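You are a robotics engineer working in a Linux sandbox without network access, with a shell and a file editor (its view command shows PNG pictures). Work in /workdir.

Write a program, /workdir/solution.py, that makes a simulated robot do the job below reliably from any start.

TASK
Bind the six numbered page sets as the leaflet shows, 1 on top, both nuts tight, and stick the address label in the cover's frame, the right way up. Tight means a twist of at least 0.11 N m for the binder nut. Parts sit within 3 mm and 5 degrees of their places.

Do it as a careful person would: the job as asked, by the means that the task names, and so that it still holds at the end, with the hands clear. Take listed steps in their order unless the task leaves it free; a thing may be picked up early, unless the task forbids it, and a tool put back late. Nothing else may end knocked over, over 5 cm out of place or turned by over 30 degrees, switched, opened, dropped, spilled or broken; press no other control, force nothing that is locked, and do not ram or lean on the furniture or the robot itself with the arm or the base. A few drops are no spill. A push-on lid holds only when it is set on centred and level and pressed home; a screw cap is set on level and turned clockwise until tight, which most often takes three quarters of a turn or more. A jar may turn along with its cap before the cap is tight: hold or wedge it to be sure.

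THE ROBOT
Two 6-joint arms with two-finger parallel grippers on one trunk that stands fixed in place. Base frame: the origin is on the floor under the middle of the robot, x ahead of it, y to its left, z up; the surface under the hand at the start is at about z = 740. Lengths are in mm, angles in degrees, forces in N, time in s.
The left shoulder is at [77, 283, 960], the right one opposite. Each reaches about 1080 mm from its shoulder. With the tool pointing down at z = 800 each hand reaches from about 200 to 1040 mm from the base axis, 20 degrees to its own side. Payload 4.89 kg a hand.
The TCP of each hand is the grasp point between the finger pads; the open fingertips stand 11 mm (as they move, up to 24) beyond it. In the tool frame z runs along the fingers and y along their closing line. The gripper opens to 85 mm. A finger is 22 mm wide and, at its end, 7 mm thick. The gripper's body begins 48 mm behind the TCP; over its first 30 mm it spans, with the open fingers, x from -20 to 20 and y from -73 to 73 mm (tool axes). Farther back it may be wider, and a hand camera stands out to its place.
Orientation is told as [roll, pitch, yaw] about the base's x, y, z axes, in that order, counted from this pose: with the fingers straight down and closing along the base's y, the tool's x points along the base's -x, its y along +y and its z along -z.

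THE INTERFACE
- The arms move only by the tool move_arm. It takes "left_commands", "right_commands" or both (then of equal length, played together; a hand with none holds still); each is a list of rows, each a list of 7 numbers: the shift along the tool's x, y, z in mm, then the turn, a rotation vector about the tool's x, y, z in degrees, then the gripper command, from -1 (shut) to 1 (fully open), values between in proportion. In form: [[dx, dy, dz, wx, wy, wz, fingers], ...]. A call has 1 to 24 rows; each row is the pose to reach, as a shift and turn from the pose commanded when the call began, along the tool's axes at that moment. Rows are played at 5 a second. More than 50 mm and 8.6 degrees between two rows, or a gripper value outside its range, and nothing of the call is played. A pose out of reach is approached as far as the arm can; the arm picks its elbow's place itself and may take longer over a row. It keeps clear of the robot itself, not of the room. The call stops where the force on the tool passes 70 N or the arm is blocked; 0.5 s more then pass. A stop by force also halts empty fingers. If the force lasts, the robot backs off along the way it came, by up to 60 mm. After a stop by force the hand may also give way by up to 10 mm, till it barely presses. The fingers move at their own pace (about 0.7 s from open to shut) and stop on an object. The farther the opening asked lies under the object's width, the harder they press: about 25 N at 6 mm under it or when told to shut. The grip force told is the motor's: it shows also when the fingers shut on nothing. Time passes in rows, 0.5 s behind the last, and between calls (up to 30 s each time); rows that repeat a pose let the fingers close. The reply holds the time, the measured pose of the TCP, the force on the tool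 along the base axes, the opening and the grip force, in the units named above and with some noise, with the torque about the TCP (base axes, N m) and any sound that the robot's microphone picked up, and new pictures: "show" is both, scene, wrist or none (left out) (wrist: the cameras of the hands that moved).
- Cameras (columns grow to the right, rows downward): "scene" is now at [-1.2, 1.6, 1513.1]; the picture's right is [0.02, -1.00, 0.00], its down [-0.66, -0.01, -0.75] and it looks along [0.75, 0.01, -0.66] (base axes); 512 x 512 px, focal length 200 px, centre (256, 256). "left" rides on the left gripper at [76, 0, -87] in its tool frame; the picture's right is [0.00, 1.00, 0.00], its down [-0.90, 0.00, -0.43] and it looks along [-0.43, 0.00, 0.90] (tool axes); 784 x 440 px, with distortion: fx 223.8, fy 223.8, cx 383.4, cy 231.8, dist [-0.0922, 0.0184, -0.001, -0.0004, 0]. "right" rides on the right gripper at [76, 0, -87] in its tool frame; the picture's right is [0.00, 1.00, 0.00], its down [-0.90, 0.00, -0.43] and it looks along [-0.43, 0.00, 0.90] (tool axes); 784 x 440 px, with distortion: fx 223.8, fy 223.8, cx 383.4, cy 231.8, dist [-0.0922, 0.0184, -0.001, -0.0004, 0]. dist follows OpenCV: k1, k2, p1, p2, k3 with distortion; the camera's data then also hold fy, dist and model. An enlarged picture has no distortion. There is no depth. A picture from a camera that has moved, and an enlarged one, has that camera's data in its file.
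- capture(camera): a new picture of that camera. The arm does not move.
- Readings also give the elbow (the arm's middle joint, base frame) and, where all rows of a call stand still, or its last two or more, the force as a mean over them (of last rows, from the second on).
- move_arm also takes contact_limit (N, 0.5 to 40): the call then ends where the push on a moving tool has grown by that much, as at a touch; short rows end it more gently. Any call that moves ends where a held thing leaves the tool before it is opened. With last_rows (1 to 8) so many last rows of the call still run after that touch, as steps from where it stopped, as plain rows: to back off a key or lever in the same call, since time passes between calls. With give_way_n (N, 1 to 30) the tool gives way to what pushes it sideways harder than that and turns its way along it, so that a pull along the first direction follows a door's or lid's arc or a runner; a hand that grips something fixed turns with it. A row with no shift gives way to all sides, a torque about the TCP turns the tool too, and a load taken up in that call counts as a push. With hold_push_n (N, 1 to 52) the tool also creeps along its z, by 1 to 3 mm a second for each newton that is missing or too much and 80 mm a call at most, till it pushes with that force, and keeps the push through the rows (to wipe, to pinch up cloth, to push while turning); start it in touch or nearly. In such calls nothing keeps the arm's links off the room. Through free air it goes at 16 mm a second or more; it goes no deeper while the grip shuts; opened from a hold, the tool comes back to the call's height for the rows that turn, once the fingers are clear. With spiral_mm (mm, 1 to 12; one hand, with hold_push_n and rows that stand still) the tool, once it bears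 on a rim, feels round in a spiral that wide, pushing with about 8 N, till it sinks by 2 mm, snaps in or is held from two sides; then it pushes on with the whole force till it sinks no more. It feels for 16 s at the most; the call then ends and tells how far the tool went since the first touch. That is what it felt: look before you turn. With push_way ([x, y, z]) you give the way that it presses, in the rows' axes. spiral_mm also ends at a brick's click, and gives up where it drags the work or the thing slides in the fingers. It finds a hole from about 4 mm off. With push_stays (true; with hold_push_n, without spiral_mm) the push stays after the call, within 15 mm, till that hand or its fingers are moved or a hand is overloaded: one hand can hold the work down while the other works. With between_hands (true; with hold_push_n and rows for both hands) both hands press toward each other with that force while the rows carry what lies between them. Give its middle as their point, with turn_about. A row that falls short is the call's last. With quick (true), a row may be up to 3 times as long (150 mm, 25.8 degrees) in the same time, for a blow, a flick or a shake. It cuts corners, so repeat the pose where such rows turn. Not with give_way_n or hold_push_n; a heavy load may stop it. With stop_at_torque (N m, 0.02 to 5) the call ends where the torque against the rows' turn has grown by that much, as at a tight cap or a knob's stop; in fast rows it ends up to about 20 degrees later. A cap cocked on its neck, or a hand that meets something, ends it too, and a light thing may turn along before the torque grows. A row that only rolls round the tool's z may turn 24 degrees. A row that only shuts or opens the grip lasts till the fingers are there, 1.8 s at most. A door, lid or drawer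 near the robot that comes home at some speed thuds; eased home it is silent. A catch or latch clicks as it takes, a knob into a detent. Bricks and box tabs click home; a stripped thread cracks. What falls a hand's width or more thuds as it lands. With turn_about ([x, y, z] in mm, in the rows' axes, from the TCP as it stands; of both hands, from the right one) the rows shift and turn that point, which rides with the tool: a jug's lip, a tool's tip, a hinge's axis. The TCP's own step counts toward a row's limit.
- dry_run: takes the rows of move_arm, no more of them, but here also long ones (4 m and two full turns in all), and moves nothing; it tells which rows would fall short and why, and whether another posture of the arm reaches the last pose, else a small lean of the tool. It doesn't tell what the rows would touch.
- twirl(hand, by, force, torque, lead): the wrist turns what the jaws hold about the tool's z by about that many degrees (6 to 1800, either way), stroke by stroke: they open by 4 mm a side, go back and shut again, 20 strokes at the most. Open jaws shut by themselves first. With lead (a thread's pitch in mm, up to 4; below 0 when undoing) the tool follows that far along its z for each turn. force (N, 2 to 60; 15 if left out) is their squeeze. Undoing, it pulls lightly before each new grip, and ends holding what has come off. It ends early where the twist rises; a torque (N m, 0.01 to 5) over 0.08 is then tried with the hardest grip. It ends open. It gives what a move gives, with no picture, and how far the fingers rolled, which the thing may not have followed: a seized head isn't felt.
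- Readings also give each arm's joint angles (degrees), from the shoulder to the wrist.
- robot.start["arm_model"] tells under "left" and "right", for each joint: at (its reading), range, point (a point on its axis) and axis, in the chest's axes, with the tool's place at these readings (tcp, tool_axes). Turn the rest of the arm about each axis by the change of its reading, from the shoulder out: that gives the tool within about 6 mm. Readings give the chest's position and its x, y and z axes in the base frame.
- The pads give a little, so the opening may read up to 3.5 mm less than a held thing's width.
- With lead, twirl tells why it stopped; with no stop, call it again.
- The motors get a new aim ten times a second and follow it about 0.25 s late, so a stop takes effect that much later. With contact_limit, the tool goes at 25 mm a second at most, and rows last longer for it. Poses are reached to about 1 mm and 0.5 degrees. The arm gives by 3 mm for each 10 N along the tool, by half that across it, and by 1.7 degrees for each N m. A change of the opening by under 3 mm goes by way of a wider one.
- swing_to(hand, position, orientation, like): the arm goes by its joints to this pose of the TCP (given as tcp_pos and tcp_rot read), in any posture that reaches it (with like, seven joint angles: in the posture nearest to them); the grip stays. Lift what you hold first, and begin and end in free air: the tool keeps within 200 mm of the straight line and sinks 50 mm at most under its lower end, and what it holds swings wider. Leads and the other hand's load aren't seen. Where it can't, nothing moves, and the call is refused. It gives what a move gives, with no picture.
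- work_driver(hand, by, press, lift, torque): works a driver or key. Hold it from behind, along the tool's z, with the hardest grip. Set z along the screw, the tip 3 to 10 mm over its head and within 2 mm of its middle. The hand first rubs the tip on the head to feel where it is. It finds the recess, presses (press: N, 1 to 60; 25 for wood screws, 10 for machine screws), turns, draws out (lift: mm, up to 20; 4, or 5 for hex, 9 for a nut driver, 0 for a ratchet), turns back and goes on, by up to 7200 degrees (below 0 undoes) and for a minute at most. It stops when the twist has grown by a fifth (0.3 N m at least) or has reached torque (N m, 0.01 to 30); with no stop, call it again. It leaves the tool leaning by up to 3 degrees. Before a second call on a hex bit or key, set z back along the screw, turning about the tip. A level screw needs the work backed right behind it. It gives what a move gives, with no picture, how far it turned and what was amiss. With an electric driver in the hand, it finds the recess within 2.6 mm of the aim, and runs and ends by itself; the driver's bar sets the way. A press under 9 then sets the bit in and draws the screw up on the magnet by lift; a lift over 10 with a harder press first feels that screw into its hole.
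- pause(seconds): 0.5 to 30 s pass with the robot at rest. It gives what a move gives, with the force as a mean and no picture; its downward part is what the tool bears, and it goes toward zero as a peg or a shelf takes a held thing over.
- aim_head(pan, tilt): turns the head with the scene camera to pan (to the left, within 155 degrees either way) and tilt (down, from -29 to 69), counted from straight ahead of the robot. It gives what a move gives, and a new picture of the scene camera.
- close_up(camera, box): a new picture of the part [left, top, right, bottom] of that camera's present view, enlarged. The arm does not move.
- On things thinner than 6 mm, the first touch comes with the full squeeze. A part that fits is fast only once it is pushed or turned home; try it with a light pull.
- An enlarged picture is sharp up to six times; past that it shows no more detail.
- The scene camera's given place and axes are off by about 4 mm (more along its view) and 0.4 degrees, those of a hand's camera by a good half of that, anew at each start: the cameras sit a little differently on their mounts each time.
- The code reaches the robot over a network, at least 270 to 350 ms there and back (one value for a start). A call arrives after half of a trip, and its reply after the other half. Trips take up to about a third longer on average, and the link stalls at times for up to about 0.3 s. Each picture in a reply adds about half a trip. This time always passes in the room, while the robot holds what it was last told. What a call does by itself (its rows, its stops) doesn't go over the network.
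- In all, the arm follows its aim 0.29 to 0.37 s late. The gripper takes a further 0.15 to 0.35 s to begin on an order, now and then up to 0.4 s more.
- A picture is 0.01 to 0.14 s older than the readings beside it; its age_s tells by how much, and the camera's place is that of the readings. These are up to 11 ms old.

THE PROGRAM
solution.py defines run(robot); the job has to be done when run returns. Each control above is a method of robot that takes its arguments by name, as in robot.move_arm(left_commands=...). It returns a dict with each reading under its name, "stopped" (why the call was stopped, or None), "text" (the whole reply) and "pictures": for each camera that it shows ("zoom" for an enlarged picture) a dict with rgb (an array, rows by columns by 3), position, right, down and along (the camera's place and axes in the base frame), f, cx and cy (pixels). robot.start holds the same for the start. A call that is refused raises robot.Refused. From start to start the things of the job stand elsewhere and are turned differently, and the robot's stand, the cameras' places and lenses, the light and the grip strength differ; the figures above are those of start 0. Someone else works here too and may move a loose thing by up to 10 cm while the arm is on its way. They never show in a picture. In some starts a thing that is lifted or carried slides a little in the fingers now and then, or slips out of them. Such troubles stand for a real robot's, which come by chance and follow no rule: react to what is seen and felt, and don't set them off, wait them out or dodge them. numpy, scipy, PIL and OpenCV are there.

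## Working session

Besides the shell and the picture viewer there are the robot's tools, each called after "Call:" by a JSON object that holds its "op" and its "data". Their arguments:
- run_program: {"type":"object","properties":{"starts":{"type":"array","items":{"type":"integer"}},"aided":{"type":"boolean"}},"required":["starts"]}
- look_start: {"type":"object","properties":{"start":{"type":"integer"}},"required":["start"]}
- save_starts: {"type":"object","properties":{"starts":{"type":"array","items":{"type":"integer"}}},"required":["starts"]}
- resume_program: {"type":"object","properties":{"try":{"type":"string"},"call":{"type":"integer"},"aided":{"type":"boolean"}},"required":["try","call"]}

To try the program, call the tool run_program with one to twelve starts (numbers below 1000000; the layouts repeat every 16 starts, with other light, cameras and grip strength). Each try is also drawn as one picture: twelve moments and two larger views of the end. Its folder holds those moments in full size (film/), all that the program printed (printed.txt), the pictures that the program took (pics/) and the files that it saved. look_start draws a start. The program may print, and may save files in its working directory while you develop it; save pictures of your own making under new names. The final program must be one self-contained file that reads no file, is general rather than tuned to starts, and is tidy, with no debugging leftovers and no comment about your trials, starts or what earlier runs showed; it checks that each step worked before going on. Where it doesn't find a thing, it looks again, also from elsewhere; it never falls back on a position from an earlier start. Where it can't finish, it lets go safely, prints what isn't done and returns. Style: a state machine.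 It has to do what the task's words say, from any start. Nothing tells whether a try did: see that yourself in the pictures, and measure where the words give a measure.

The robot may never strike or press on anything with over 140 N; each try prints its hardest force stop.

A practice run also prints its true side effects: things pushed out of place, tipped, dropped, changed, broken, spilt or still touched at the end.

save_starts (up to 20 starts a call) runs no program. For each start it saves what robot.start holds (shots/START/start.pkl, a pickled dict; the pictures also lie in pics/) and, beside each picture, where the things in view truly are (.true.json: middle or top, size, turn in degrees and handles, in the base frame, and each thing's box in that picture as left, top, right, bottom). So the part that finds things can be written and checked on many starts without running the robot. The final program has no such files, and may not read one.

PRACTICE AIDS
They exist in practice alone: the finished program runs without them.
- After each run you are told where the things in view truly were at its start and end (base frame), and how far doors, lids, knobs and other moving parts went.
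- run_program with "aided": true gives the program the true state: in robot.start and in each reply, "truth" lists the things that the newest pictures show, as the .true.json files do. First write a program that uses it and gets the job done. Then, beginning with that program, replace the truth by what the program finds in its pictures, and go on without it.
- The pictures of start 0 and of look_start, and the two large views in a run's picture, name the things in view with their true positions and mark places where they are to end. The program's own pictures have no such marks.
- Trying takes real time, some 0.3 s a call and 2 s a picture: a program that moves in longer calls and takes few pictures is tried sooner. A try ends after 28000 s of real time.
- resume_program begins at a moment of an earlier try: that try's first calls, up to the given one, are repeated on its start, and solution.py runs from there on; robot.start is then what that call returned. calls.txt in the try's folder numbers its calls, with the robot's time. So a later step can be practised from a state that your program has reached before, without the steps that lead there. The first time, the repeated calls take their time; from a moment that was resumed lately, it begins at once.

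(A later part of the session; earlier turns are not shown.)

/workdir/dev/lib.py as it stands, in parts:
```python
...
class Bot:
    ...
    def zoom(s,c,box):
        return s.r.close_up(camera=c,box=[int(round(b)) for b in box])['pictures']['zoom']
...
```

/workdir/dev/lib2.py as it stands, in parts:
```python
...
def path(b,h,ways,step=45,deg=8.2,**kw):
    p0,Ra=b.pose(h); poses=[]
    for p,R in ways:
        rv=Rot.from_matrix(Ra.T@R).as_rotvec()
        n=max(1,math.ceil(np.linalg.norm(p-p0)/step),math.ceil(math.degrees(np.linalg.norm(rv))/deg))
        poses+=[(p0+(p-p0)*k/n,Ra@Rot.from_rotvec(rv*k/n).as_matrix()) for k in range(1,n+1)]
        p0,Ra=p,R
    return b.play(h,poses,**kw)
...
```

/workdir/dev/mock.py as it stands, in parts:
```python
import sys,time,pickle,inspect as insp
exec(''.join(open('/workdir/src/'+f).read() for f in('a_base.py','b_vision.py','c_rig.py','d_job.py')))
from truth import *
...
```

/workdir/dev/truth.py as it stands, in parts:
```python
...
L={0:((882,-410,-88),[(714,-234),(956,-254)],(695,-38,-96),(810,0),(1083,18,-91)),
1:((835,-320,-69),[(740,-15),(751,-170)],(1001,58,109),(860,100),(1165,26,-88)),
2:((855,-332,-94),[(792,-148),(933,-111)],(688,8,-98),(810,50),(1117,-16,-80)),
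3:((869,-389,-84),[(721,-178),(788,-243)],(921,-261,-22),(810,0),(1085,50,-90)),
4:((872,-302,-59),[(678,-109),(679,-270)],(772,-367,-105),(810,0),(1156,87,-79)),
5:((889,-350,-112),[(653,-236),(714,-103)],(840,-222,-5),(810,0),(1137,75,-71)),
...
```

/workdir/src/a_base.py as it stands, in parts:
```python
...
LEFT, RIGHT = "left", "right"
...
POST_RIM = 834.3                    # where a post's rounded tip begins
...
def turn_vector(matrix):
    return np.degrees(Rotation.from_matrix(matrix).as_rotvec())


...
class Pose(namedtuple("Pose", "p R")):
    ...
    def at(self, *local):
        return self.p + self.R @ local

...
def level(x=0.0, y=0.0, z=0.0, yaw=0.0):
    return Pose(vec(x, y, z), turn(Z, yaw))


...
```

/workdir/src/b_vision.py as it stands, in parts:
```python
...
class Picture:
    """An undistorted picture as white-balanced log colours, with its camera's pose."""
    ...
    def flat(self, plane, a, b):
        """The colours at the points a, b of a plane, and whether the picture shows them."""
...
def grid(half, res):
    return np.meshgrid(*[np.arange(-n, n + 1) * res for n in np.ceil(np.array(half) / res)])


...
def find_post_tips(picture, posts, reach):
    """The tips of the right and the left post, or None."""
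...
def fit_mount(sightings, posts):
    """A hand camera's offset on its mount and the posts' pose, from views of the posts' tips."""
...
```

Call:
{"op": "run_program", "data": {"starts": [9,14,10,0,7], "aided": true}}

```text
start 9: the program ran to its end; ended at 526 s after 231 calls; force stops 0; side effects: pb nut0 is still touched; picture: runs/030_start9/film.png
truly, at the start (base frame, mm): red page set middle [755.0, 290.0, 839.0], turned -90.0 degrees; orange page set middle [857.0, 290.0, 851.0], turned -90.0 degrees; yellow page set middle [687.0, 290.0, 831.0], turned -90.0 degrees; green page set middle [823.0, 290.0, 847.0], turned -90.0 degrees; blue page set middle [721.0, 290.0, 835.0], turned -90.0 degrees; purple page set middle [789.0, 290.0, 843.0], turned -90.0 degrees; front cover middle [891.0, 290.0, 846.0], turned -90.0 degrees; address label middle [874.0, -375.0, 815.0], turned -105.0 degrees; clamp bar middle [712.0, -232.0, 744.0], turned 72.0 degrees; binder nut middle [816.0, -231.0, 746.0], turned -80.0 degrees; binder nut middle [752.0, -391.0, 746.0], turned -8.0 degrees; post binder middle [810.0, 0.0, 818.0], turned -90.0 degrees
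truly, at the end (base frame, mm): red page set middle [803.0, -1.0, 816.0], turned -90.0 degrees; orange page set middle [803.0, -1.0, 814.0], turned -90.0 degrees; yellow page set middle [803.0, 0.0, 811.0], turned -90.0 degrees; green page set middle [803.0, -2.0, 809.0], turned -90.0 degrees; blue page set middle [803.0, -1.0, 807.0], turned -90.0 degrees; purple page set middle [803.0, 0.0, 804.0], turned -90.0 degrees; front cover middle [812.0, -1.0, 818.0], turned -90.0 degrees; address label middle [874.0, -375.0, 815.0], turned -105.0 degrees; clamp bar middle [873.0, -1.0, 824.0], turned 90.0 degrees; binder nut middle [874.0, 41.0, 843.0], turned -65.0 degrees; binder nut middle [873.0, -41.0, 835.0], turned -38.0 degrees; post binder middle [811.0, -1.0, 818.0], turned -90.0 degrees; leaflet middle [1115.0, -70.0, 873.0], turned -109.0 degrees; label feeder middle [921.0, -388.0, 777.0], turned -105.0 degrees
set_nut: the nut does not go on the post
Not done: nut, label

start 14: the program ran to its end; ended at 309 s after 160 calls; force stops 0; side effects: pb bar is still touched; picture: runs/030_start14/film.png
truly, at the start (base frame, mm): red page set middle [805.0, 190.0, 839.0], turned -90.0 degrees; orange page set middle [907.0, 190.0, 851.0], turned -90.0 degrees; yellow page set middle [737.0, 190.0, 831.0], turned -90.0 degrees; green page set middle [873.0, 190.0, 847.0], turned -90.0 degrees; blue page set middle [771.0, 190.0, 835.0], turned -90.0 degrees; purple page set middle [839.0, 190.0, 843.0], turned -90.0 degrees; front cover middle [941.0, 190.0, 846.0], turned -90.0 degrees; address label middle [724.0, -498.0, 815.0], turned -78.0 degrees; clamp bar middle [945.0, -340.0, 744.0], turned 67.0 degrees; binder nut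 middle [702.0, -345.0, 746.0], turned 89.0 degrees; binder nut middle [807.0, -263.0, 746.0], turned -93.0 degrees; post binder middle [860.0, -100.0, 818.0], turned -90.0 degrees
truly, at the end (base frame, mm): red page set middle [852.0, -99.0, 816.0], turned -90.0 degrees; orange page set middle [852.0, -100.0, 814.0], turned -90.0 degrees; yellow page set middle [852.0, -98.0, 811.0], turned -90.0 degrees; green page set middle [852.0, -98.0, 809.0], turned -90.0 degrees; blue page set middle [852.0, -100.0, 807.0], turned -90.0 degrees; purple page set middle [852.0, -100.0, 804.0], turned -90.0 degrees; front cover middle [860.0, -99.0, 818.0], turned -90.0 degrees; address label middle [724.0, -498.0, 815.0], turned -78.0 degrees; clamp bar middle [925.0, -102.0, 841.0], turned 90.0 degrees; binder nut middle [702.0, -345.0, 746.0], turned 89.0 degrees; binder nut middle [807.0, -263.0, 746.0], turned -93.0 degrees; post binder middle [861.0, -99.0, 818.0], turned -90.0 degrees; leaflet middle [1165.0, -18.0, 873.0], turned -70.0 degrees; label feeder middle [772.0, -487.0, 777.0], turned -78.0 degrees
set_bar: the bar does not go over the posts
Not done: clamp bar, nut, nut, label

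start 10: the program ran to its end; ended at 292 s after 149 calls; force stops 0; side effects: none; picture: runs/030_start10/film.png
truly, at the start (base frame, mm): red page set middle [755.0, 90.0, 839.0], turned -90.0 degrees; orange page set middle [857.0, 90.0, 851.0], turned -90.0 degrees; yellow page set middle [687.0, 90.0, 831.0], turned -90.0 degrees; green page set middle [823.0, 90.0, 847.0], turned -90.0 degrees; blue page set middle [721.0, 90.0, 835.0], turned -90.0 degrees; purple page set middle [789.0, 90.0, 843.0], turned -90.0 degrees; front cover middle [891.0, 90.0, 846.0], turned -90.0 degrees; address label middle [743.0, -595.0, 815.0], turned -75.0 degrees; clamp bar middle [931.0, -78.0, 744.0], turned 104.0 degrees; binder nut middle [843.0, -450.0, 746.0], turned -95.0 degrees; binder nut middle [765.0, -377.0, 746.0], turned 75.0 degrees; post binder middle [810.0, -200.0, 818.0], turned -90.0 degrees
truly, at the end (base frame, mm): red page set middle [803.0, -201.0, 816.0], turned -90.0 degrees; orange page set middle [803.0, -201.0, 814.0], turned -90.0 degrees; yellow page set middle [803.0, -201.0, 811.0], turned -90.0 degrees; green page set middle [803.0, -201.0, 809.0], turned -90.0 degrees; blue page set middle [803.0, -200.0, 807.0], turned -90.0 degrees; purple page set middle [803.0, -201.0, 804.0], turned -90.0 degrees; front cover middle [811.0, -201.0, 818.0], turned -90.0 degrees; address label middle [743.0, -595.0, 815.0], turned -75.0 degrees; clamp bar middle [931.0, -78.0, 744.0], turned 104.0 degrees; binder nut middle [843.0, -450.0, 746.0], turned -95.0 degrees; binder nut middle [765.0, -377.0, 746.0], turned 75.0 degrees; label feeder middle [790.0, -582.0, 777.0], turned -75.0 degrees; post binder middle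 [811.0, -201.0, 818.0], turned -90.0 degrees
pick_bar: the right arm fell short
Not done: clamp bar, nut, nut, label

start 0: the program ran to its end; ended at 119 s after 61 calls; force stops 0; side effects: pb set5 is still touched; picture: runs/030_start0/film.png
truly, at the start (base frame, mm): red page set middle [755.0, 290.0, 839.0], turned -90.0 degrees; orange page set middle [857.0, 290.0, 851.0], turned -90.0 degrees; yellow page set middle [687.0, 290.0, 831.0], turned -90.0 degrees; green page set middle [823.0, 290.0, 847.0], turned -90.0 degrees; blue page set middle [721.0, 290.0, 835.0], turned -90.0 degrees; purple page set middle [789.0, 290.0, 843.0], turned -90.0 degrees; front cover middle [891.0, 290.0, 846.0], turned -90.0 degrees; address label middle [882.0, -410.0, 815.0], turned -88.0 degrees; clamp bar middle [695.0, -38.0, 744.0], turned -96.0 degrees; binder nut middle [956.0, -254.0, 746.0], turned -116.0 degrees; binder nut middle [714.0, -234.0, 746.0], turned 123.0 degrees; post binder middle [810.0, 0.0, 818.0], turned -90.0 degrees
truly, at the end (base frame, mm): red page set middle [755.0, 290.0, 839.0], turned -90.0 degrees; orange page set middle [857.0, 290.0, 851.0], turned -90.0 degrees; yellow page set middle [687.0, 290.0, 831.0], turned -90.0 degrees; green page set middle [823.0, 290.0, 847.0], turned -90.0 degrees; blue page set middle [814.0, -1.0, 861.0], turned -90.0 degrees; purple page set middle [803.0, -1.0, 804.0], turned -90.0 degrees; front cover middle [891.0, 290.0, 846.0], turned -90.0 degrees; address label middle [882.0, -410.0, 815.0], turned -88.0 degrees; clamp bar middle [695.0, -38.0, 744.0], turned -96.0 degrees; binder nut middle [956.0, -254.0, 746.0], turned -116.0 degrees; binder nut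 middle [714.0, -234.0, 746.0], turned 123.0 degrees; post binder middle [812.0, -1.0, 818.0], turned -90.0 degrees; leaflet middle [1083.0, 18.0, 873.0], turned -91.0 degrees; label feeder middle [931.0, -409.0, 777.0], turned -88.0 degrees
thread_sheet: the holes do not go over the posts
Not done: page set 5, page set 4, page set 3, page set 2, page set 1, front cover, clamp bar, nut, nut, label

start 7: the program ran to its end; ended at 317 s after 157 calls; force stops 0; side effects: pb bar is still touched; picture: runs/030_start7/film.png
truly, at the start (base frame, mm): red page set middle [755.0, 340.0, 839.0], turned -90.0 degrees; orange page set middle [857.0, 340.0, 851.0], turned -90.0 degrees; yellow page set middle [687.0, 340.0, 831.0], turned -90.0 degrees; green page set middle [823.0, 340.0, 847.0], turned -90.0 degrees; blue page set middle [721.0, 340.0, 835.0], turned -90.0 degrees; purple page set middle [789.0, 340.0, 843.0], turned -90.0 degrees; front cover middle [891.0, 340.0, 846.0], turned -90.0 degrees; address label middle [771.0, -290.0, 815.0], turned -98.0 degrees; clamp bar middle [705.0, 33.0, 744.0], turned 58.0 degrees; binder nut middle [778.0, -123.0, 746.0], turned 94.0 degrees; binder nut middle [726.0, -78.0, 746.0], turned -35.0 degrees; post binder middle [810.0, 50.0, 818.0], turned -90.0 degrees
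truly, at the end (base frame, mm): red page set middle [803.0, 51.0, 816.0], turned -91.0 degrees; orange page set middle [803.0, 51.0, 814.0], turned -91.0 degrees; yellow page set middle [803.0, 50.0, 811.0], turned -90.0 degrees; green page set middle [803.0, 50.0, 809.0], turned -90.0 degrees; blue page set middle [803.0, 50.0, 807.0], turned -90.0 degrees; purple page set middle [803.0, 51.0, 804.0], turned -90.0 degrees; front cover middle [811.0, 49.0, 818.0], turned -90.0 degrees; address label middle [771.0, -290.0, 815.0], turned -98.0 degrees; clamp bar middle [873.0, 49.0, 855.0], turned 90.0 degrees; binder nut middle [778.0, -123.0, 746.0], turned 94.0 degrees; binder nut middle [726.0, -78.0, 746.0], turned -35.0 degrees; post binder middle [811.0, 50.0, 818.0], turned -90.0 degrees; leaflet middle [1032.0, -91.0, 873.0], turned -96.0 degrees; label feeder middle [820.0, -297.0, 777.0], turned -98.0 degrees
set_bar: the bar's holes are not in sight
Not done: clamp bar, nut, nut, label
```

```bash
cd /workdir; cat > dev/lg.sh <<'E'
#!/bin/bash
# lg.sh run from_pattern nlines [truth regex]
awk -v p="$2" '$0~p{on=1} on' /workdir/runs/$1/log.txt | grep -E "^[^ ]|   #|T .*(${4:-XXX})" | grep -v close_up | sed -E 's/stopped in row/STOP/; s/the force on the tool changed by as much as was asked.*/touch/; s/; the commanded.*//; s/, / /g' | cut -c1-${W:-170} | head -${3:-40}
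E
chmod +x dev/lg.sh; for r in 9 14 10 0 7; do echo "--- $r: threads" $(grep -c 'l 6 .*-7[67]' runs/030_start$r/log.txt); grep -E '# tips' runs/030_start$r/log.txt | tr -s ' ' | tr '\n' ';'; echo; done; echo; dev/lg.sh 030_start0 'check_sheet' 40 'binder|blue'; dev/lg.sh 030_start14 set_bar 20 'binder|bar'
```

```text
--- 9: threads 14
 # tips [0.95 2.35 0. ] [1.12 5.64 0. ]; # tips None None; # tips None None; # tips None None; # tips None None; # tips [2.38 6.21 0. ] [5.9 6.06 0. ]; # tips [1.61 0.22 0. ] [1.52 0.34 0. ];
--- 14: threads 15
 # tips [1.55 2.05 0. ] [1.21 1.32 0. ]; # tips [0.26 0.17 0. ] [3.21 1.68 0. ]; # tips [3.69 2.58 0. ] [3.92 3.78 0. ]; # tips None None; # tips [5.45 7.06 0. ] [4.81 6.16 0. ]; # tips None None; # tips [1.01 1.12 0. ] [0.9 1.04 0. ];
--- 10: threads 18
 # tips [0.94 1.03 0. ] [1.46 1.37 0. ]; # tips None None; # tips [-0.99 2.27 0. ] [4.34 4.2 0. ]; # tips [4.85 2.22 0. ] [4.77 4.43 0. ]; # tips [4.84 1.62 0. ] [4.83 4.19 0. ]; # tips [0.22 2.96 0. ] [5.62 4.05 0. ]; # tips [ 1.61 -0.54 0. ] [ 1.46 -0.52 0. ];
--- 0: threads 7
 # tips [0.27 2.56 0. ] [-0.16 0.71 0. ];
--- 7: threads 13
 # tips [1.01 3.37 0. ] [0.69 6.51 0. ]; # tips [ 1.62 -0.06 0. ] [2.58 2.7 0. ]; # tips None None; # tips None None; # tips None None; # tips None None; # tips [ 1.36 -0.17 0. ] [ 1.35 -0.06 0. ];

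== check_sheet after call 34
   # sheet page set 6 0.647 [-1.19 -1.13  0.  ] 0.0
   # tips [0.27 2.56 0.  ] [-0.16  0.71  0.  ]
== pick_sheet after call 36
37 79.7 l 11 [691.9 287.4 997.7] [-18.0 0.1 90.2] F [0.8 -0.9 -0.4] T [0.03 0.05 0.02] w 18.0 
38 81.2 l 2 [720.2 291.1 947.3] [-6.1 0.0 90.2] F [-0.3 0.5 -0.4] T [-0.01 0.01 0.02] w 18.0 
39 84.0 l 3 [720.6 292.3 906.1] [0.0 0.0 90.2] F [0.1 0.3 -0.3] T [0.0 0.0 0.03] w 18.0 
40 86.0 l 2 [720.5 292.3 906.0] [0.1 0.0 90.1] F [-0.3 0.0 -0.1] T [0.01 0.09 -0.02] w 2.3 
      T blue page set (720.0 290.0 835.0) -90.0 91 [752.0 918.0]
41 91.6 l 22 [741.9 1.1 876.9] [-76.9 -0.3 89.8] F [0.0 0.8 -0.9] T [0.03 0.03 0.02] w 2.3 
      T blue page set (811.0 -2.0 860.0) -90.0 14 [839.0 881.0]
== thread_sheet after call 41
      T blue page set (811.0 -1.0 860.0) -90.0 14 [839.0 881.0]
43 93.5 l 1 [734.2 2.0 872.0] [-76.8 0.2 89.8] F [0.2 0.0 -1.7] T [-0.04 0.0 0.0] w 2.3 
      T blue page set (804.0 -1.0 856.0) -90.0 14 [835.0 877.0]
44 95.8 l 6 [734.9 3.7 863.2] [-77.4 0.1 89.8] F [0.5 -0.4 2.2] T [0.03 -0.31 0.0] w 3.1 
      T blue page set (805.0 1.0 850.0) -90.0 10 [833.0 866.0]
45 97.0 l 1 [745.0 2.6 877.2] [-76.2 0.1 89.8] F [-0.2 0.7 -0.4] T [0.02 0.07 -0.03] w 2.4 
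      T blue page set (814.0 0.0 860.0) -90.0 14 [839.0 881.0]
      T blue page set (814.0 0.0 861.0) -90.0 14 [839.0 882.0]
47 99.0 l 1 [734.5 1.5 872.8] [-77.2 0.1 89.8] F [-0.6 -0.3 -0.8] T [0.02 0.0 -0.01] w 2.4 
      T blue page set (804.0 -2.0 857.0) -90.0 13 [837.0 877.0]
48 100.2 l 1 [734.9 2.3 871.5] [-76.7 0.2 89.8] F [-0.2 -0.6 -0.9] T [0.0 0.04 0.01] w 2.4 
      T blue page set (804.0 0.0 855.0) -90.0 14 [834.0 876.0]
49 101.5 l 1 [734.8 3.6 871.6] [-76.7 0.1 89.8] F [0.3 0.8 -1.9] T [0.02 0.04 0.03] w 2.4 
      T blue page set (804.0 1.0 855.0) -90.0 14 [834.0 876.0]
50 103.8 l 6 [735.1 3.9 863.4] [-77.3 0.1 89.7] F [-0.1 -0.9 2.1] T [0.01 -0.26 -0.03] w 2.6 
      T blue page set (805.0 1.0 850.0) -90.0 11 [833.0 866.0]
51 105.0 l 1 [743.5 3.0 878.6] [-76.1 0.1 90.3] F [0.0 -0.2 -0.3] T [0.01 0.05 -0.01] w 2.6 
      T blue page set (813.0 1.0 862.0) -90.0 14 [840.0 883.0]
      T blue page set (813.0 0.0 862.0) -90.0 14 [841.0 883.0]
53 106.9 l 1 [735.4 1.9 871.9] [-77.1 0.1 89.7] F [-0.4 -0.2 -0.8] T [-0.02 0.07 -0.02] w 2.6 
      T blue page set (805.0 -1.0 856.0) -90.0 13 [836.0 876.0]
54 108.2 l 1 [735.6 3.2 870.7] [-77.1 0.1 89.7] F [-0.2 -0.8 -0.4] T [0.01 -0.01 0.0] w 2.6 
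      T blue page set (805.0 0.0 855.0) -90.0 13 [834.0 875.0]
55 110.5 l 6 [734.9 2.9 861.8] [-77.7 0.0 89.8] F [-1.0 0.0 2.3] T [0.03 -0.34 0.02] w 2.7 
      T blue page set (805.0 0.0 849.0) -90.0 10 [834.0 864.0]
56 111.7 l 1 [743.8 2.0 879.9] [-76.8 0.0 90.3] F [-0.3 -0.5 -0.7] T [0.0 0.03 0.01] w 2.5 
      T blue page set (813.0 0.0 863.0) -90.0 13 [843.0 884.0]
      T blue page set (813.0 0.0 864.0) -90.0 13 [843.0 884.0]
== set_bar after call 155
156 304.1 r 7 [908.3 -105.6 963.7] [0.2 15.1 -90.2] F [0.2 -0.6 -0.9] T [-0.02 0.01 0.03] w 18.2 
      T clamp bar (908.0 -106.0 940.0) 90.0 1 [934.0 945.0]
157 305.7 r 3 [925.4 -100.3 878.7] [-0.1 15.2 -89.9] F [0.4 0.4 0.1] T [-0.02 -0.01 -0.02] w 18.2 
      T clamp bar (925.0 -101.0 855.0) 90.0 1 [849.0 860.0]
      T clamp bar (925.0 -101.0 854.0) 90.0 1 [848.0 860.0]
   # bar in hand [ 1.06 -0.79 -0.  ] -0.008
159 307.5 r 1 [924.6 -100.4 866.1] [-0.2 15.1 -89.9] F [0.8 0.6 -0.7] T [0.01 -0.01 0.01] w 18.2 
      T clamp bar (924.0 -101.0 842.0) 90.0 1 [836.0 848.0]
160 309.0 r 7 [925.5 -101.3 865.1] [-0.2 15.1 -89.9] F [0.3 0.1 0.0] T [0.0 0.03 0.02] w 18.2 STOP 3 (right hand): touch
      T clamp bar (925.0 -102.0 841.0) 90.0 1 [836.0 846.0]
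!! SETBACK set_bar the bar does not go over the posts
```

```bash
cd /workdir; dev/lg.sh 030_start9 '== set_bar' 135 'nut|binder' | grep -vE ' r (1[12]|24|7) .*w 38'; dev/lg.sh 030_start10 '== pick_bar' 20
```

```text
== set_bar after call 140
141 289.6 r 8 [871.2 -4.1 963.8] [-0.2 15.1 -90.2] F [-0.5 0.0 -0.1] T [-0.06 0.0 -0.01] w 18.0 
142 291.3 r 3 [873.0 -3.7 878.5] [-0.2 15.1 -90.2] F [0.2 0.3 -0.5] T [-0.02 0.03 0.01] w 18.0 
   # bar in hand [-0.72  0.58  0.  ] -0.075
144 293.2 r 1 [874.0 -4.5 866.2] [-0.2 15.1 -90.2] F [0.3 -0.1 -1.3] T [0.01 -0.02 0.02] w 18.0 
145 294.6 r 1 [873.3 -3.5 865.8] [0.3 15.1 -90.1] F [-0.6 0.0 -0.9] T [0.01 -0.04 -0.04] w 18.0 
146 297.1 r 7 [873.0 -2.6 846.8] [0.3 14.9 -90.1] F [0.0 0.4 3.1] T [-0.16 0.07 -0.09] w 18.0 
147 299.4 r 2 [873.0 -2.6 846.9] [0.3 14.8 -90.1] F [-0.1 -0.4 0.7] T [0.0 -0.01 0.0] w 30.9 
148 301.0 r 2 [872.4 -2.2 897.7] [0.3 14.8 -90.1] F [0.0 0.4 0.0] T [-0.03 0.0 0.02] w 30.9 
== pick_nut after call 149
150 306.0 r 16 [560.7 -422.7 1221.2] [0.4 0.0 0.2] F [0.1 0.8 0.0] T [-0.01 0.03 0.0] w 30.9 
152 309.8 r 10 [761.5 -392.7 915.5] [-0.2 0.3 2.3] F [-0.1 0.0 -0.1] T [-0.01 0.0 -0.03] w 37.5 
153 311.2 r 2 [759.7 -390.0 869.6] [-0.1 -0.2 2.3] F [-0.6 -0.6 0.9] T [0.0 0.0 0.01] w 37.5 
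   # nut 1.952 0.911 [ 750.87 -390.94  753.  ]
155 313.6 r 3 [750.8 -391.0 820.0] [-0.1 0.0 2.3] F [0.7 0.5 0.8] T [0.0 0.02 0.0] w 37.5 
   # nut 2.0 0.815 [ 750.93 -390.83  753.  ]
157 315.6 r 1 [749.6 -391.5 785.2] [-0.1 0.0 2.3] F [-0.1 0.2 0.0] T [-0.04 0.02 0.02] w 37.5 
158 317.5 r 4 [751.3 -389.8 764.2] [-0.1 0.0 2.3] F [-0.3 0.0 -0.2] T [0.03 -0.01 0.01] w 37.5 
159 319.4 r 2 [751.3 -389.9 764.3] [-0.1 0.0 2.3] F [0.4 1.0 0.4] T [0.01 -0.02 0.01] w 23.6 
      T binder nut (752.0 -390.0 747.0) -8.0 1 [740.0 753.0]
160 321.8 r 7 [751.5 -391.1 916.9] [-0.1 0.0 2.3] F [-0.4 -0.1 0.1] T [0.01 -0.02 -0.04] w 23.6 
      T binder nut (752.0 -391.0 899.0) -8.0 1 [892.0 906.0]
== set_nut after call 160
161 325.0 r 10 [856.7 -48.2 965.4] [0.0 0.0 25.2] F [0.5 0.0 -0.3] T [-0.02 0.0 0.01] w 23.6 
      T binder nut (857.0 -48.0 948.0) 15.0 1 [941.0 954.0]
162 326.7 r 3 [871.2 -40.5 877.7] [0.1 -0.1 25.2] F [0.0 0.9 0.6] T [-0.01 0.0 0.0] w 23.6 
      T binder nut (872.0 -40.0 860.0) 15.0 1 [853.0 867.0]
   # nut in hand 0.813 [ 0.17 -0.27 -0.  ]
164 328.6 r 1 [873.0 -39.9 864.2] [0.1 0.0 25.2] F [0.4 0.3 0.1] T [0.01 0.0 0.03] w 23.6 
      T binder nut (874.0 -40.0 846.0) 15.0 1 [840.0 853.0]
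165 331.1 r 7 [872.7 -39.4 857.1] [-0.1 0.0 25.2] F [0.8 -0.2 0.1] T [-0.1 -0.02 0.0] w 23.2 STOP 7 (right hand): touch
      T binder nut (873.0 -39.0 839.0) 14.0 0 [833.0 846.0]
      T post binder (811.0 1.0 818.0) -90.0 0 [800.0 836.0]
   # nut sank to [-0.33  0.89 -1.2 ]
166 333.0 r 2 [872.8 -39.4 857.1] [-0.1 0.0 25.2] F [0.0 -0.3 -1.2] T [-0.01 0.01 0.01] w 37.9 
167 334.4 r 2 [869.0 -41.9 911.7] [-0.1 -0.1 25.2] F [1.1 0.1 0.2] T [-0.01 -0.02 0.0] w 37.9 
== turn_nut after call 167
168 338.6 r 15 [869.0 -40.8 913.4] [0.1 -0.2 145.1] F [-1.0 0.0 0.1] T [-0.02 -0.03 -0.02] w 37.9 
169 339.9 r 1 [873.0 -38.1 878.8] [0.1 -0.2 145.0] F [-0.4 0.5 -0.6] T [0.0 0.04 0.0] w 37.9 
170 341.6 r 3 [873.0 -40.9 857.5] [0.1 -0.2 145.0] F [-0.2 0.3 0.4] T [0.0 0.0 0.0] w 37.9 
171 348.1 r 24 [872.8 -40.1 857.3] [0.0 0.0 -39.1] F [-4.1 2.8 0.1] T [-0.03 -0.01 -0.02] w 24.0 
      T binder nut (874.0 -41.0 839.0) -171.0 0 [832.0 845.0]
      T post binder (812.0 -1.0 818.0) -90.0 0 [800.0 836.0]
172 350.6 r 7 [873.5 -41.1 857.2] [0.0 0.1 -95.2] F [0.2 2.8 0.1] T [-0.01 0.03 0.01] w 24.0 
      T binder nut (873.0 -42.0 839.0) 133.0 0 [832.0 845.0]
      T post binder (811.0 -2.0 818.0) -90.0 0 [800.0 836.0]
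   # stroke 240.234 0.012 None
173 354.7 r 13 [873.2 -41.3 857.6] [0.0 -0.2 144.7] F [-0.7 -0.8 -0.2] T [-0.01 -0.04 0.02] w 38.4 
174 361.2 r 24 [873.4 -41.6 857.2] [0.0 -0.1 -38.9] F [1.1 -1.0 0.9] T [-0.02 -0.04 0.04] w 23.4 
      T binder nut (873.0 -41.0 838.0) -51.0 0 [832.0 845.0]
      T post binder (811.0 -1.0 818.0) -90.0 0 [800.0 836.0]
175 364.6 r 7 [873.2 -41.3 857.2] [0.1 0.1 -95.1] F [0.0 -0.2 0.4] T [-0.01 -0.01 0.02] w 23.4 
      T binder nut (873.0 -41.0 838.0) -107.0 0 [832.0 845.0]
   # stroke 480.368 0.001 None
176 369.7 r 13 [873.2 -41.3 856.8] [0.0 0.2 144.8] F [-0.7 -0.2 -0.3] T [0.01 0.03 0.01] w 37.8 
      T binder nut (873.0 -40.0 838.0) -107.0 0 [832.0 845.0]
177 377.1 r 24 [873.0 -41.0 856.7] [0.0 0.1 -38.9] F [-0.5 0.5 -0.3] T [0.01 -0.04 0.02] w 21.9 
      T binder nut (873.0 -41.0 838.0) 74.0 0 [832.0 845.0]
178 379.6 r 7 [873.3 -41.0 857.3] [0.3 0.0 -94.9] F [-1.1 -0.2 -1.2] T [-0.03 -0.04 0.02] w 21.9 
      T binder nut (873.0 -41.0 839.0) 18.0 0 [832.0 845.0]
   # stroke 720.301 0.01 None
      T binder nut (873.0 -41.0 838.0) 18.0 0 [831.0 844.0]
180 391.0 r 24 [873.2 -41.2 856.2] [0.0 -0.1 -38.9] F [-0.3 -0.5 -0.2] T [-0.01 0.01 0.01] w 23.7 
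      T binder nut (873.0 -41.0 837.0) -166.0 0 [831.0 844.0]
181 393.5 r 7 [873.1 -41.2 856.1] [0.0 -0.1 -94.9] F [0.0 0.3 -0.4] T [0.02 0.03 0.03] w 23.7 
      T binder nut (873.0 -41.0 837.0) 138.0 0 [831.0 844.0]
   # stroke 960.235 0.029 None
183 404.8 r 24 [873.3 -39.6 855.7] [0.0 0.0 -38.9] F [-1.3 -1.3 -0.5] T [-0.02 -0.03 0.02] w 23.7 
      T binder nut (873.0 -40.0 837.0) -47.0 0 [830.0 843.0]
184 407.4 r 7 [873.3 -39.2 855.9] [0.1 0.0 -94.8] F [-1.0 -0.3 -0.5] T [0.0 -0.03 0.02] w 23.7 
      T binder nut (873.0 -40.0 837.0) -103.0 0 [831.0 844.0]
   # stroke 1200.069 -0.009 None
186 418.6 r 24 [873.2 -39.2 855.3] [0.0 0.1 -39.0] F [-0.3 0.1 0.3] T [0.0 -0.01 0.02] w 22.0 
      T binder nut (873.0 -40.0 836.0) 73.0 0 [830.0 843.0]
187 421.2 r 7 [873.3 -39.4 855.2] [0.0 0.1 -94.9] F [1.0 0.6 0.7] T [0.0 0.0 0.03] w 22.0 
      T binder nut (873.0 -40.0 836.0) 18.0 0 [830.0 843.0]
   # stroke 1440.003 0.03 None
188 425.0 r 12 [873.1 -39.5 855.4] [0.0 -0.1 145.0] F [0.8 0.3 -0.4] T [-0.01 0.0 0.06] w 37.9 
189 431.3 r 24 [873.5 -39.6 855.2] [0.0 -0.1 -38.9] F [-1.1 -0.6 0.1] T [0.0 -0.03 0.01] w 23.7 
      T binder nut (873.0 -40.0 836.0) -166.0 0 [829.0 842.0]
190 433.8 r 7 [873.5 -39.9 855.0] [0.0 -0.1 -95.1] F [-1.0 0.3 -0.8] T [0.01 0.0 -0.01] w 23.7 
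      T binder nut (873.0 -40.0 836.0) 138.0 0 [829.0 842.0]
   # stroke 1680.136 -0.069 None
191 437.9 r 13 [873.2 -39.3 854.7] [-0.1 -0.1 144.9] F [0.3 0.7 -0.5] T [0.03 -0.02 0.02] w 38.3 
192 444.4 r 24 [873.3 -39.4 854.5] [-0.1 -0.1 -38.9] F [-0.6 -0.5 -0.8] T [0.02 -0.03 0.02] w 23.7 
      T binder nut (873.0 -39.0 835.0) -46.0 0 [829.0 842.0]
193 446.9 r 7 [873.4 -39.8 854.3] [-0.1 -0.1 -94.9] F [-0.5 0.6 -0.2] T [-0.03 -0.02 0.01] w 23.7 
      T binder nut (873.0 -40.0 835.0) -102.0 0 [829.0 842.0]
   # stroke 1920.07 -0.009 None
195 457.2 r 24 [873.0 -39.7 854.0] [0.0 0.1 -38.9] F [-0.3 -0.1 -0.2] T [-0.04 0.05 0.06] w 22.1 
      T binder nut (873.0 -40.0 835.0) 74.0 0 [828.0 841.0]
196 459.7 r 7 [873.5 -40.1 853.9] [0.0 0.1 -94.8] F [0.2 -0.1 0.0] T [-0.01 -0.01 0.08] w 22.1 
      T binder nut (873.0 -40.0 835.0) 18.0 0 [828.0 841.0]
   # stroke 2159.904 0.109 None
198 465.7 r 24 [873.5 -40.0 853.5] [0.3 -0.1 133.7] F [1.3 -0.9 -0.2] T [0.01 0.05 -0.12] w 23.6 STOP 4 (right hand): the torque grew by the amount asked
      T binder nut (873.0 -40.0 835.0) 7.0 0 [828.0 841.0]
   # stroke 2171.238 -0.14 STOP 4 (right hand): the torque grew by the amount asked
199 467.4 r 3 [873.2 -39.9 853.4] [-0.1 0.3 130.5] F [0.3 1.3 0.1] T [-0.03 -0.01 0.09] w 23.6 
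      T binder nut (873.0 -40.0 835.0) 5.0 0 [828.0 841.0]
   # creep 129.7 0.071
200 469.1 r 3 [873.0 -40.5 853.2] [0.0 -0.5 125.7] F [-0.3 3.0 -0.3] T [0.03 -0.01 0.01] w 23.1 
      T binder nut (873.0 -41.0 835.0) 5.0 0 [828.0 841.0]
   # creep 125.7 -0.01
201 470.7 r 3 [873.1 -40.7 852.9] [0.0 -0.5 121.5] F [0.4 0.6 -0.2] T [-0.01 -0.02 -0.11] w 22.8 
   # creep 121.7 -0.129
202 473.2 r 3 [873.2 -40.4 853.4] [0.0 -0.2 117.7] F [-1.6 0.3 -2.1] T [-0.02 -0.08 0.05] w 22.4 
      T binder nut (873.0 -40.0 835.0) 4.0 0 [829.0 842.0]
   # creep 117.7 0.031
203 474.9 r 3 [873.1 -41.0 853.4] [0.0 -0.3 113.7] F [-1.6 1.5 -1.2] T [0.07 -0.05 0.08] w 22.4 
      T binder nut (873.0 -41.0 835.0) 0.0 0 [829.0 842.0]
   # creep 113.7 0.06
204 476.6 r 3 [873.1 -41.0 853.4] [-0.1 -0.3 109.6] F [0.2 -0.4 0.2] T [0.03 -0.04 0.12] w 22.4 
      T binder nut (873.0 -41.0 835.0) -4.0 0 [829.0 842.0]
   # creep 109.7 0.101
205 478.2 r 3 [873.1 -40.9 853.9] [-0.1 -0.3 105.6] F [-1.5 -0.4 -1.8] T [0.0 -0.1 0.11] w 22.0 
      T binder nut (873.0 -41.0 836.0) -8.0 1 [829.0 842.0]
      T post binder (811.0 -1.0 819.0) -90.0 1 [800.0 837.0]
   # creep 105.7 0.09
206 479.9 r 3 [873.2 -40.8 853.9] [0.0 -0.4 101.7] F [-1.3 0.1 -1.2] T [0.06 -0.04 0.13] w 22.0 
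      T binder nut (873.0 -41.0 836.0) -11.0 0 [829.0 842.0]
   # creep 101.7 0.11
207 481.5 r 3 [873.2 -40.8 853.7] [0.0 -0.5 98.0] F [-1.4 0.1 0.2] T [0.02 -0.01 0.1] w 22.0 
      T binder nut (873.0 -41.0 835.0) -15.0 0 [829.0 842.0]
      T post binder (811.0 -1.0 818.0) -90.0 1 [800.0 837.0]
   # creep 97.7 0.08
208 483.2 r 3 [873.0 -40.8 853.7] [-0.1 -0.3 93.8] F [-1.6 0.1 -0.5] T [-0.05 -0.02 0.16] w 22.0 
      T binder nut (873.0 -41.0 835.0) -19.0 1 [829.0 842.0]
   # creep 93.7 0.14
209 484.9 r 3 [873.3 -40.6 853.5] [0.1 -0.3 89.7] F [-1.6 -0.4 -1.2] T [0.05 -0.04 0.14] w 22.0 
      T binder nut (873.0 -41.0 835.0) -23.0 0 [829.0 842.0]
== pick_bar after call 144
149 292.0 r 24 [495.3 -393.4 966.3] [2.9 53.8 -170.0] F [-0.3 -0.1 -0.4] T [0.02 0.01 0.0] w 85.5 
!! SETBACK pick_bar the right arm fell short
```

```bash
cd /workdir; cat > dev/off.py <<'E'
import sys,glob,json
exec(''.join(open('/workdir/src/'+f).read() for f in('a_base.py','b_vision.py','c_rig.py','d_job.py')))
from truth import L
from PIL import Image
np.set_printoptions(precision=2,suppress=True,linewidth=200)
def NOTE(*a): print('  #',*a)
def load(f,mount=None):
    c=json.load(open(f.replace('.png','.json'))); c['rgb']=np.array(Image.open(f).convert('RGB'))
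    return Picture(c,mount or level())
def zooms(run):
    """[(state, camera, file)]"""
    fs=sorted(glob.glob(f'/workdir/runs/{run}/pics/*zoom.png')); out=[]; st=None
    for l in open(f'/workdir/runs/{run}/log.txt'):
        if l.startswith('=='): st=l.split()[1]
        elif 'close_up' in l and len(out)<len(fs): out.append((st,l.split()[-1],fs[len(out)]))
    return out
array=np.array
def states(run):
    return [(int(l.split(' ',1)[0]),*eval(l.split(' ',1)[1])) for l in open(f'/workdir/runs/{run}/states.txt')]
def lay(run): return L[int(run.split('start')[1])%16]
E
cat > dev/t8.py <<'E'
from off import *
for run in sys.argv[1:]:
    B=lay(run)[3]; P=level(B[0]+62,B[1],POST_RIM)
    z=[x for x in zooms(run) if x[0]=='calibrate']
    for h in(LEFT,RIGHT):
        fs=[x[2] for x in z if x[1]==h][:3]; S=[]
        for f in fs:
            p=load(f); t=find_post_tips(p,P,10); S.append((p.camera,t))
        m,q=fit_mount(S,P)
        res=[]
        for c,t in S:
            tc=c@m
            for side,tip in zip((-1,1),t):
                way=tc.R@c.R.T@(tip-c.p); res.append((tc.p+way*(POST_RIM-tc.p[2])/way[2]-P.at(0,40*side,0))[:2])
        print(run,h[0],'posts',q.p[:2]-P.p[:2],round(q.yaw,2),'mount',m.p,turn_vector(m.R),'err',np.round(np.ravel(res),1))
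E
cd dev; python3 t8.py 028_start9 030_start9 030_start14 030_start10 030_start0 030_start7; cd ..; python3 - <<'E'
import sys; sys.path.insert(0,'/workdir/dev')
from off import *
tiles=[]
for run in('030_start14','030_start0'):
    B=lay(run)[3]; P=level(B[0]+62,B[1],POST_RIM); z=zooms(run)
    fs=[x[2] for x in z if x[0]=='calibrate' and x[1]==RIGHT]+[x[2] for x in z if x[0]=='check_sheet'][1::2]
    for side in(-1,1):
        row=[]
        for f in fs[:10]:
            p=load(f); c,_=p.flat(P@level(0,40*side),*grid((10,10),0.125)); row.append((np.exp(c)*95).clip(0,255).astype(np.uint8))
        row+= [np.zeros_like(row[0])]*(10-len(row)); tiles.append(np.hstack(row))
Image.fromarray(np.vstack(tiles)).save('/tmp/m.png')
E
```

```text
028_start9 l posts [ 1.01 -1.22] -0.14 mount [-0.63  1.51  2.45] [-0.04 -0.03  0.01] err [ 1.  -1.2  1.  -1.2  0.9 -1.3  1.1 -1.2  0.9 -1.2  1.2 -1.3]
028_start9 r posts [-0.39 -0.58] -0.19 mount [1.68 0.95 1.2 ] [ 0.12 -0.09 -0.01] err [-0.5 -0.5 -0.2 -0.6 -0.6 -0.6 -0.2 -0.5 -0.4 -0.7 -0.4 -0.5]
030_start9 l posts [ 0.9 -1.1] -0.17 mount [-0.18  1.47  2.42] [-0.1  -0.15  0.01] err [ 0.9 -1.1  0.9 -1.   0.7 -1.1  1.  -1.1  0.8 -1.   1.1 -1.2]
030_start9 r posts [-0.4  -0.55] -0.2 mount [1.71 1.1  1.24] [ 0.13 -0.09 -0.01] err [-0.5 -0.5 -0.2 -0.6 -0.6 -0.6 -0.3 -0.5 -0.5 -0.6 -0.3 -0.5]
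030_start14 l posts [-0.07  0.7 ] 0.13 mount [-3.34 -1.98 -3.19] [ 0.    0.14 -0.13] err [-0.1  0.6 -0.1  0.8  0.2  0.6 -0.3  0.7 -0.   0.9 -0.1  0.5]
030_start14 r posts [1.37 0.53] -0.13 mount [ 0.67 -0.5  -1.31] [-0.32 -0.23 -0.06] err [1.3 0.4 1.4 0.7 1.2 0.6 1.5 0.4 1.4 0.5 1.5 0.5]
030_start10 l posts [0.84 0.1 ] 0.0 mount [-0.83 -0.49  0.67] [0.12 0.21 0.49] err [ 1.2  0.2  0.4  0.   0.7 -0.1  0.9  0.2  0.6  0.2  1.2  0.1]
030_start10 r posts [ 0.58 -0.8 ] 0.09 mount [ 0.62 -1.3  -0.45] [-0.11  0.14  0.  ] err [ 0.6 -0.8  0.5 -0.8  0.6 -0.8  0.6 -0.8  0.7 -0.8  0.5 -0.8]
030_start0 l posts [-0.28 -0.79] 0.12 mount [ 1.5  -2.4  -2.67] [-0.1   0.04 -0.03] err [-0.2 -0.8 -0.4 -0.7 -0.2 -0.8 -0.5 -0.8 -0.2 -0.7 -0.3 -0.8]
030_start0 r posts [0.5  0.34] -0.15 mount [-1.43  1.08 -1.8 ] [-0.17 -0.17 -0.01] err [0.4 0.4 0.6 0.2 0.3 0.3 0.7 0.4 0.5 0.3 0.5 0.4]
030_start7 l posts [-0.17 -1.41] -0.16 mount [-0.37 -1.55  3.18] [0.23 0.08 0.05] err [-0.2 -1.4 -0.2 -1.4 -0.3 -1.4 -0.  -1.4 -0.4 -1.4 -0.  -1.3]
030_start7 r posts [-0.25  0.55] -0.22 mount [ 2.56 -1.24 -1.9 ] [ 0.02 -0.27 -0.03] err [-0.4  0.6 -0.   0.5 -0.5  0.6 -0.1  0.5 -0.3  0.5 -0.2  0.6]
```

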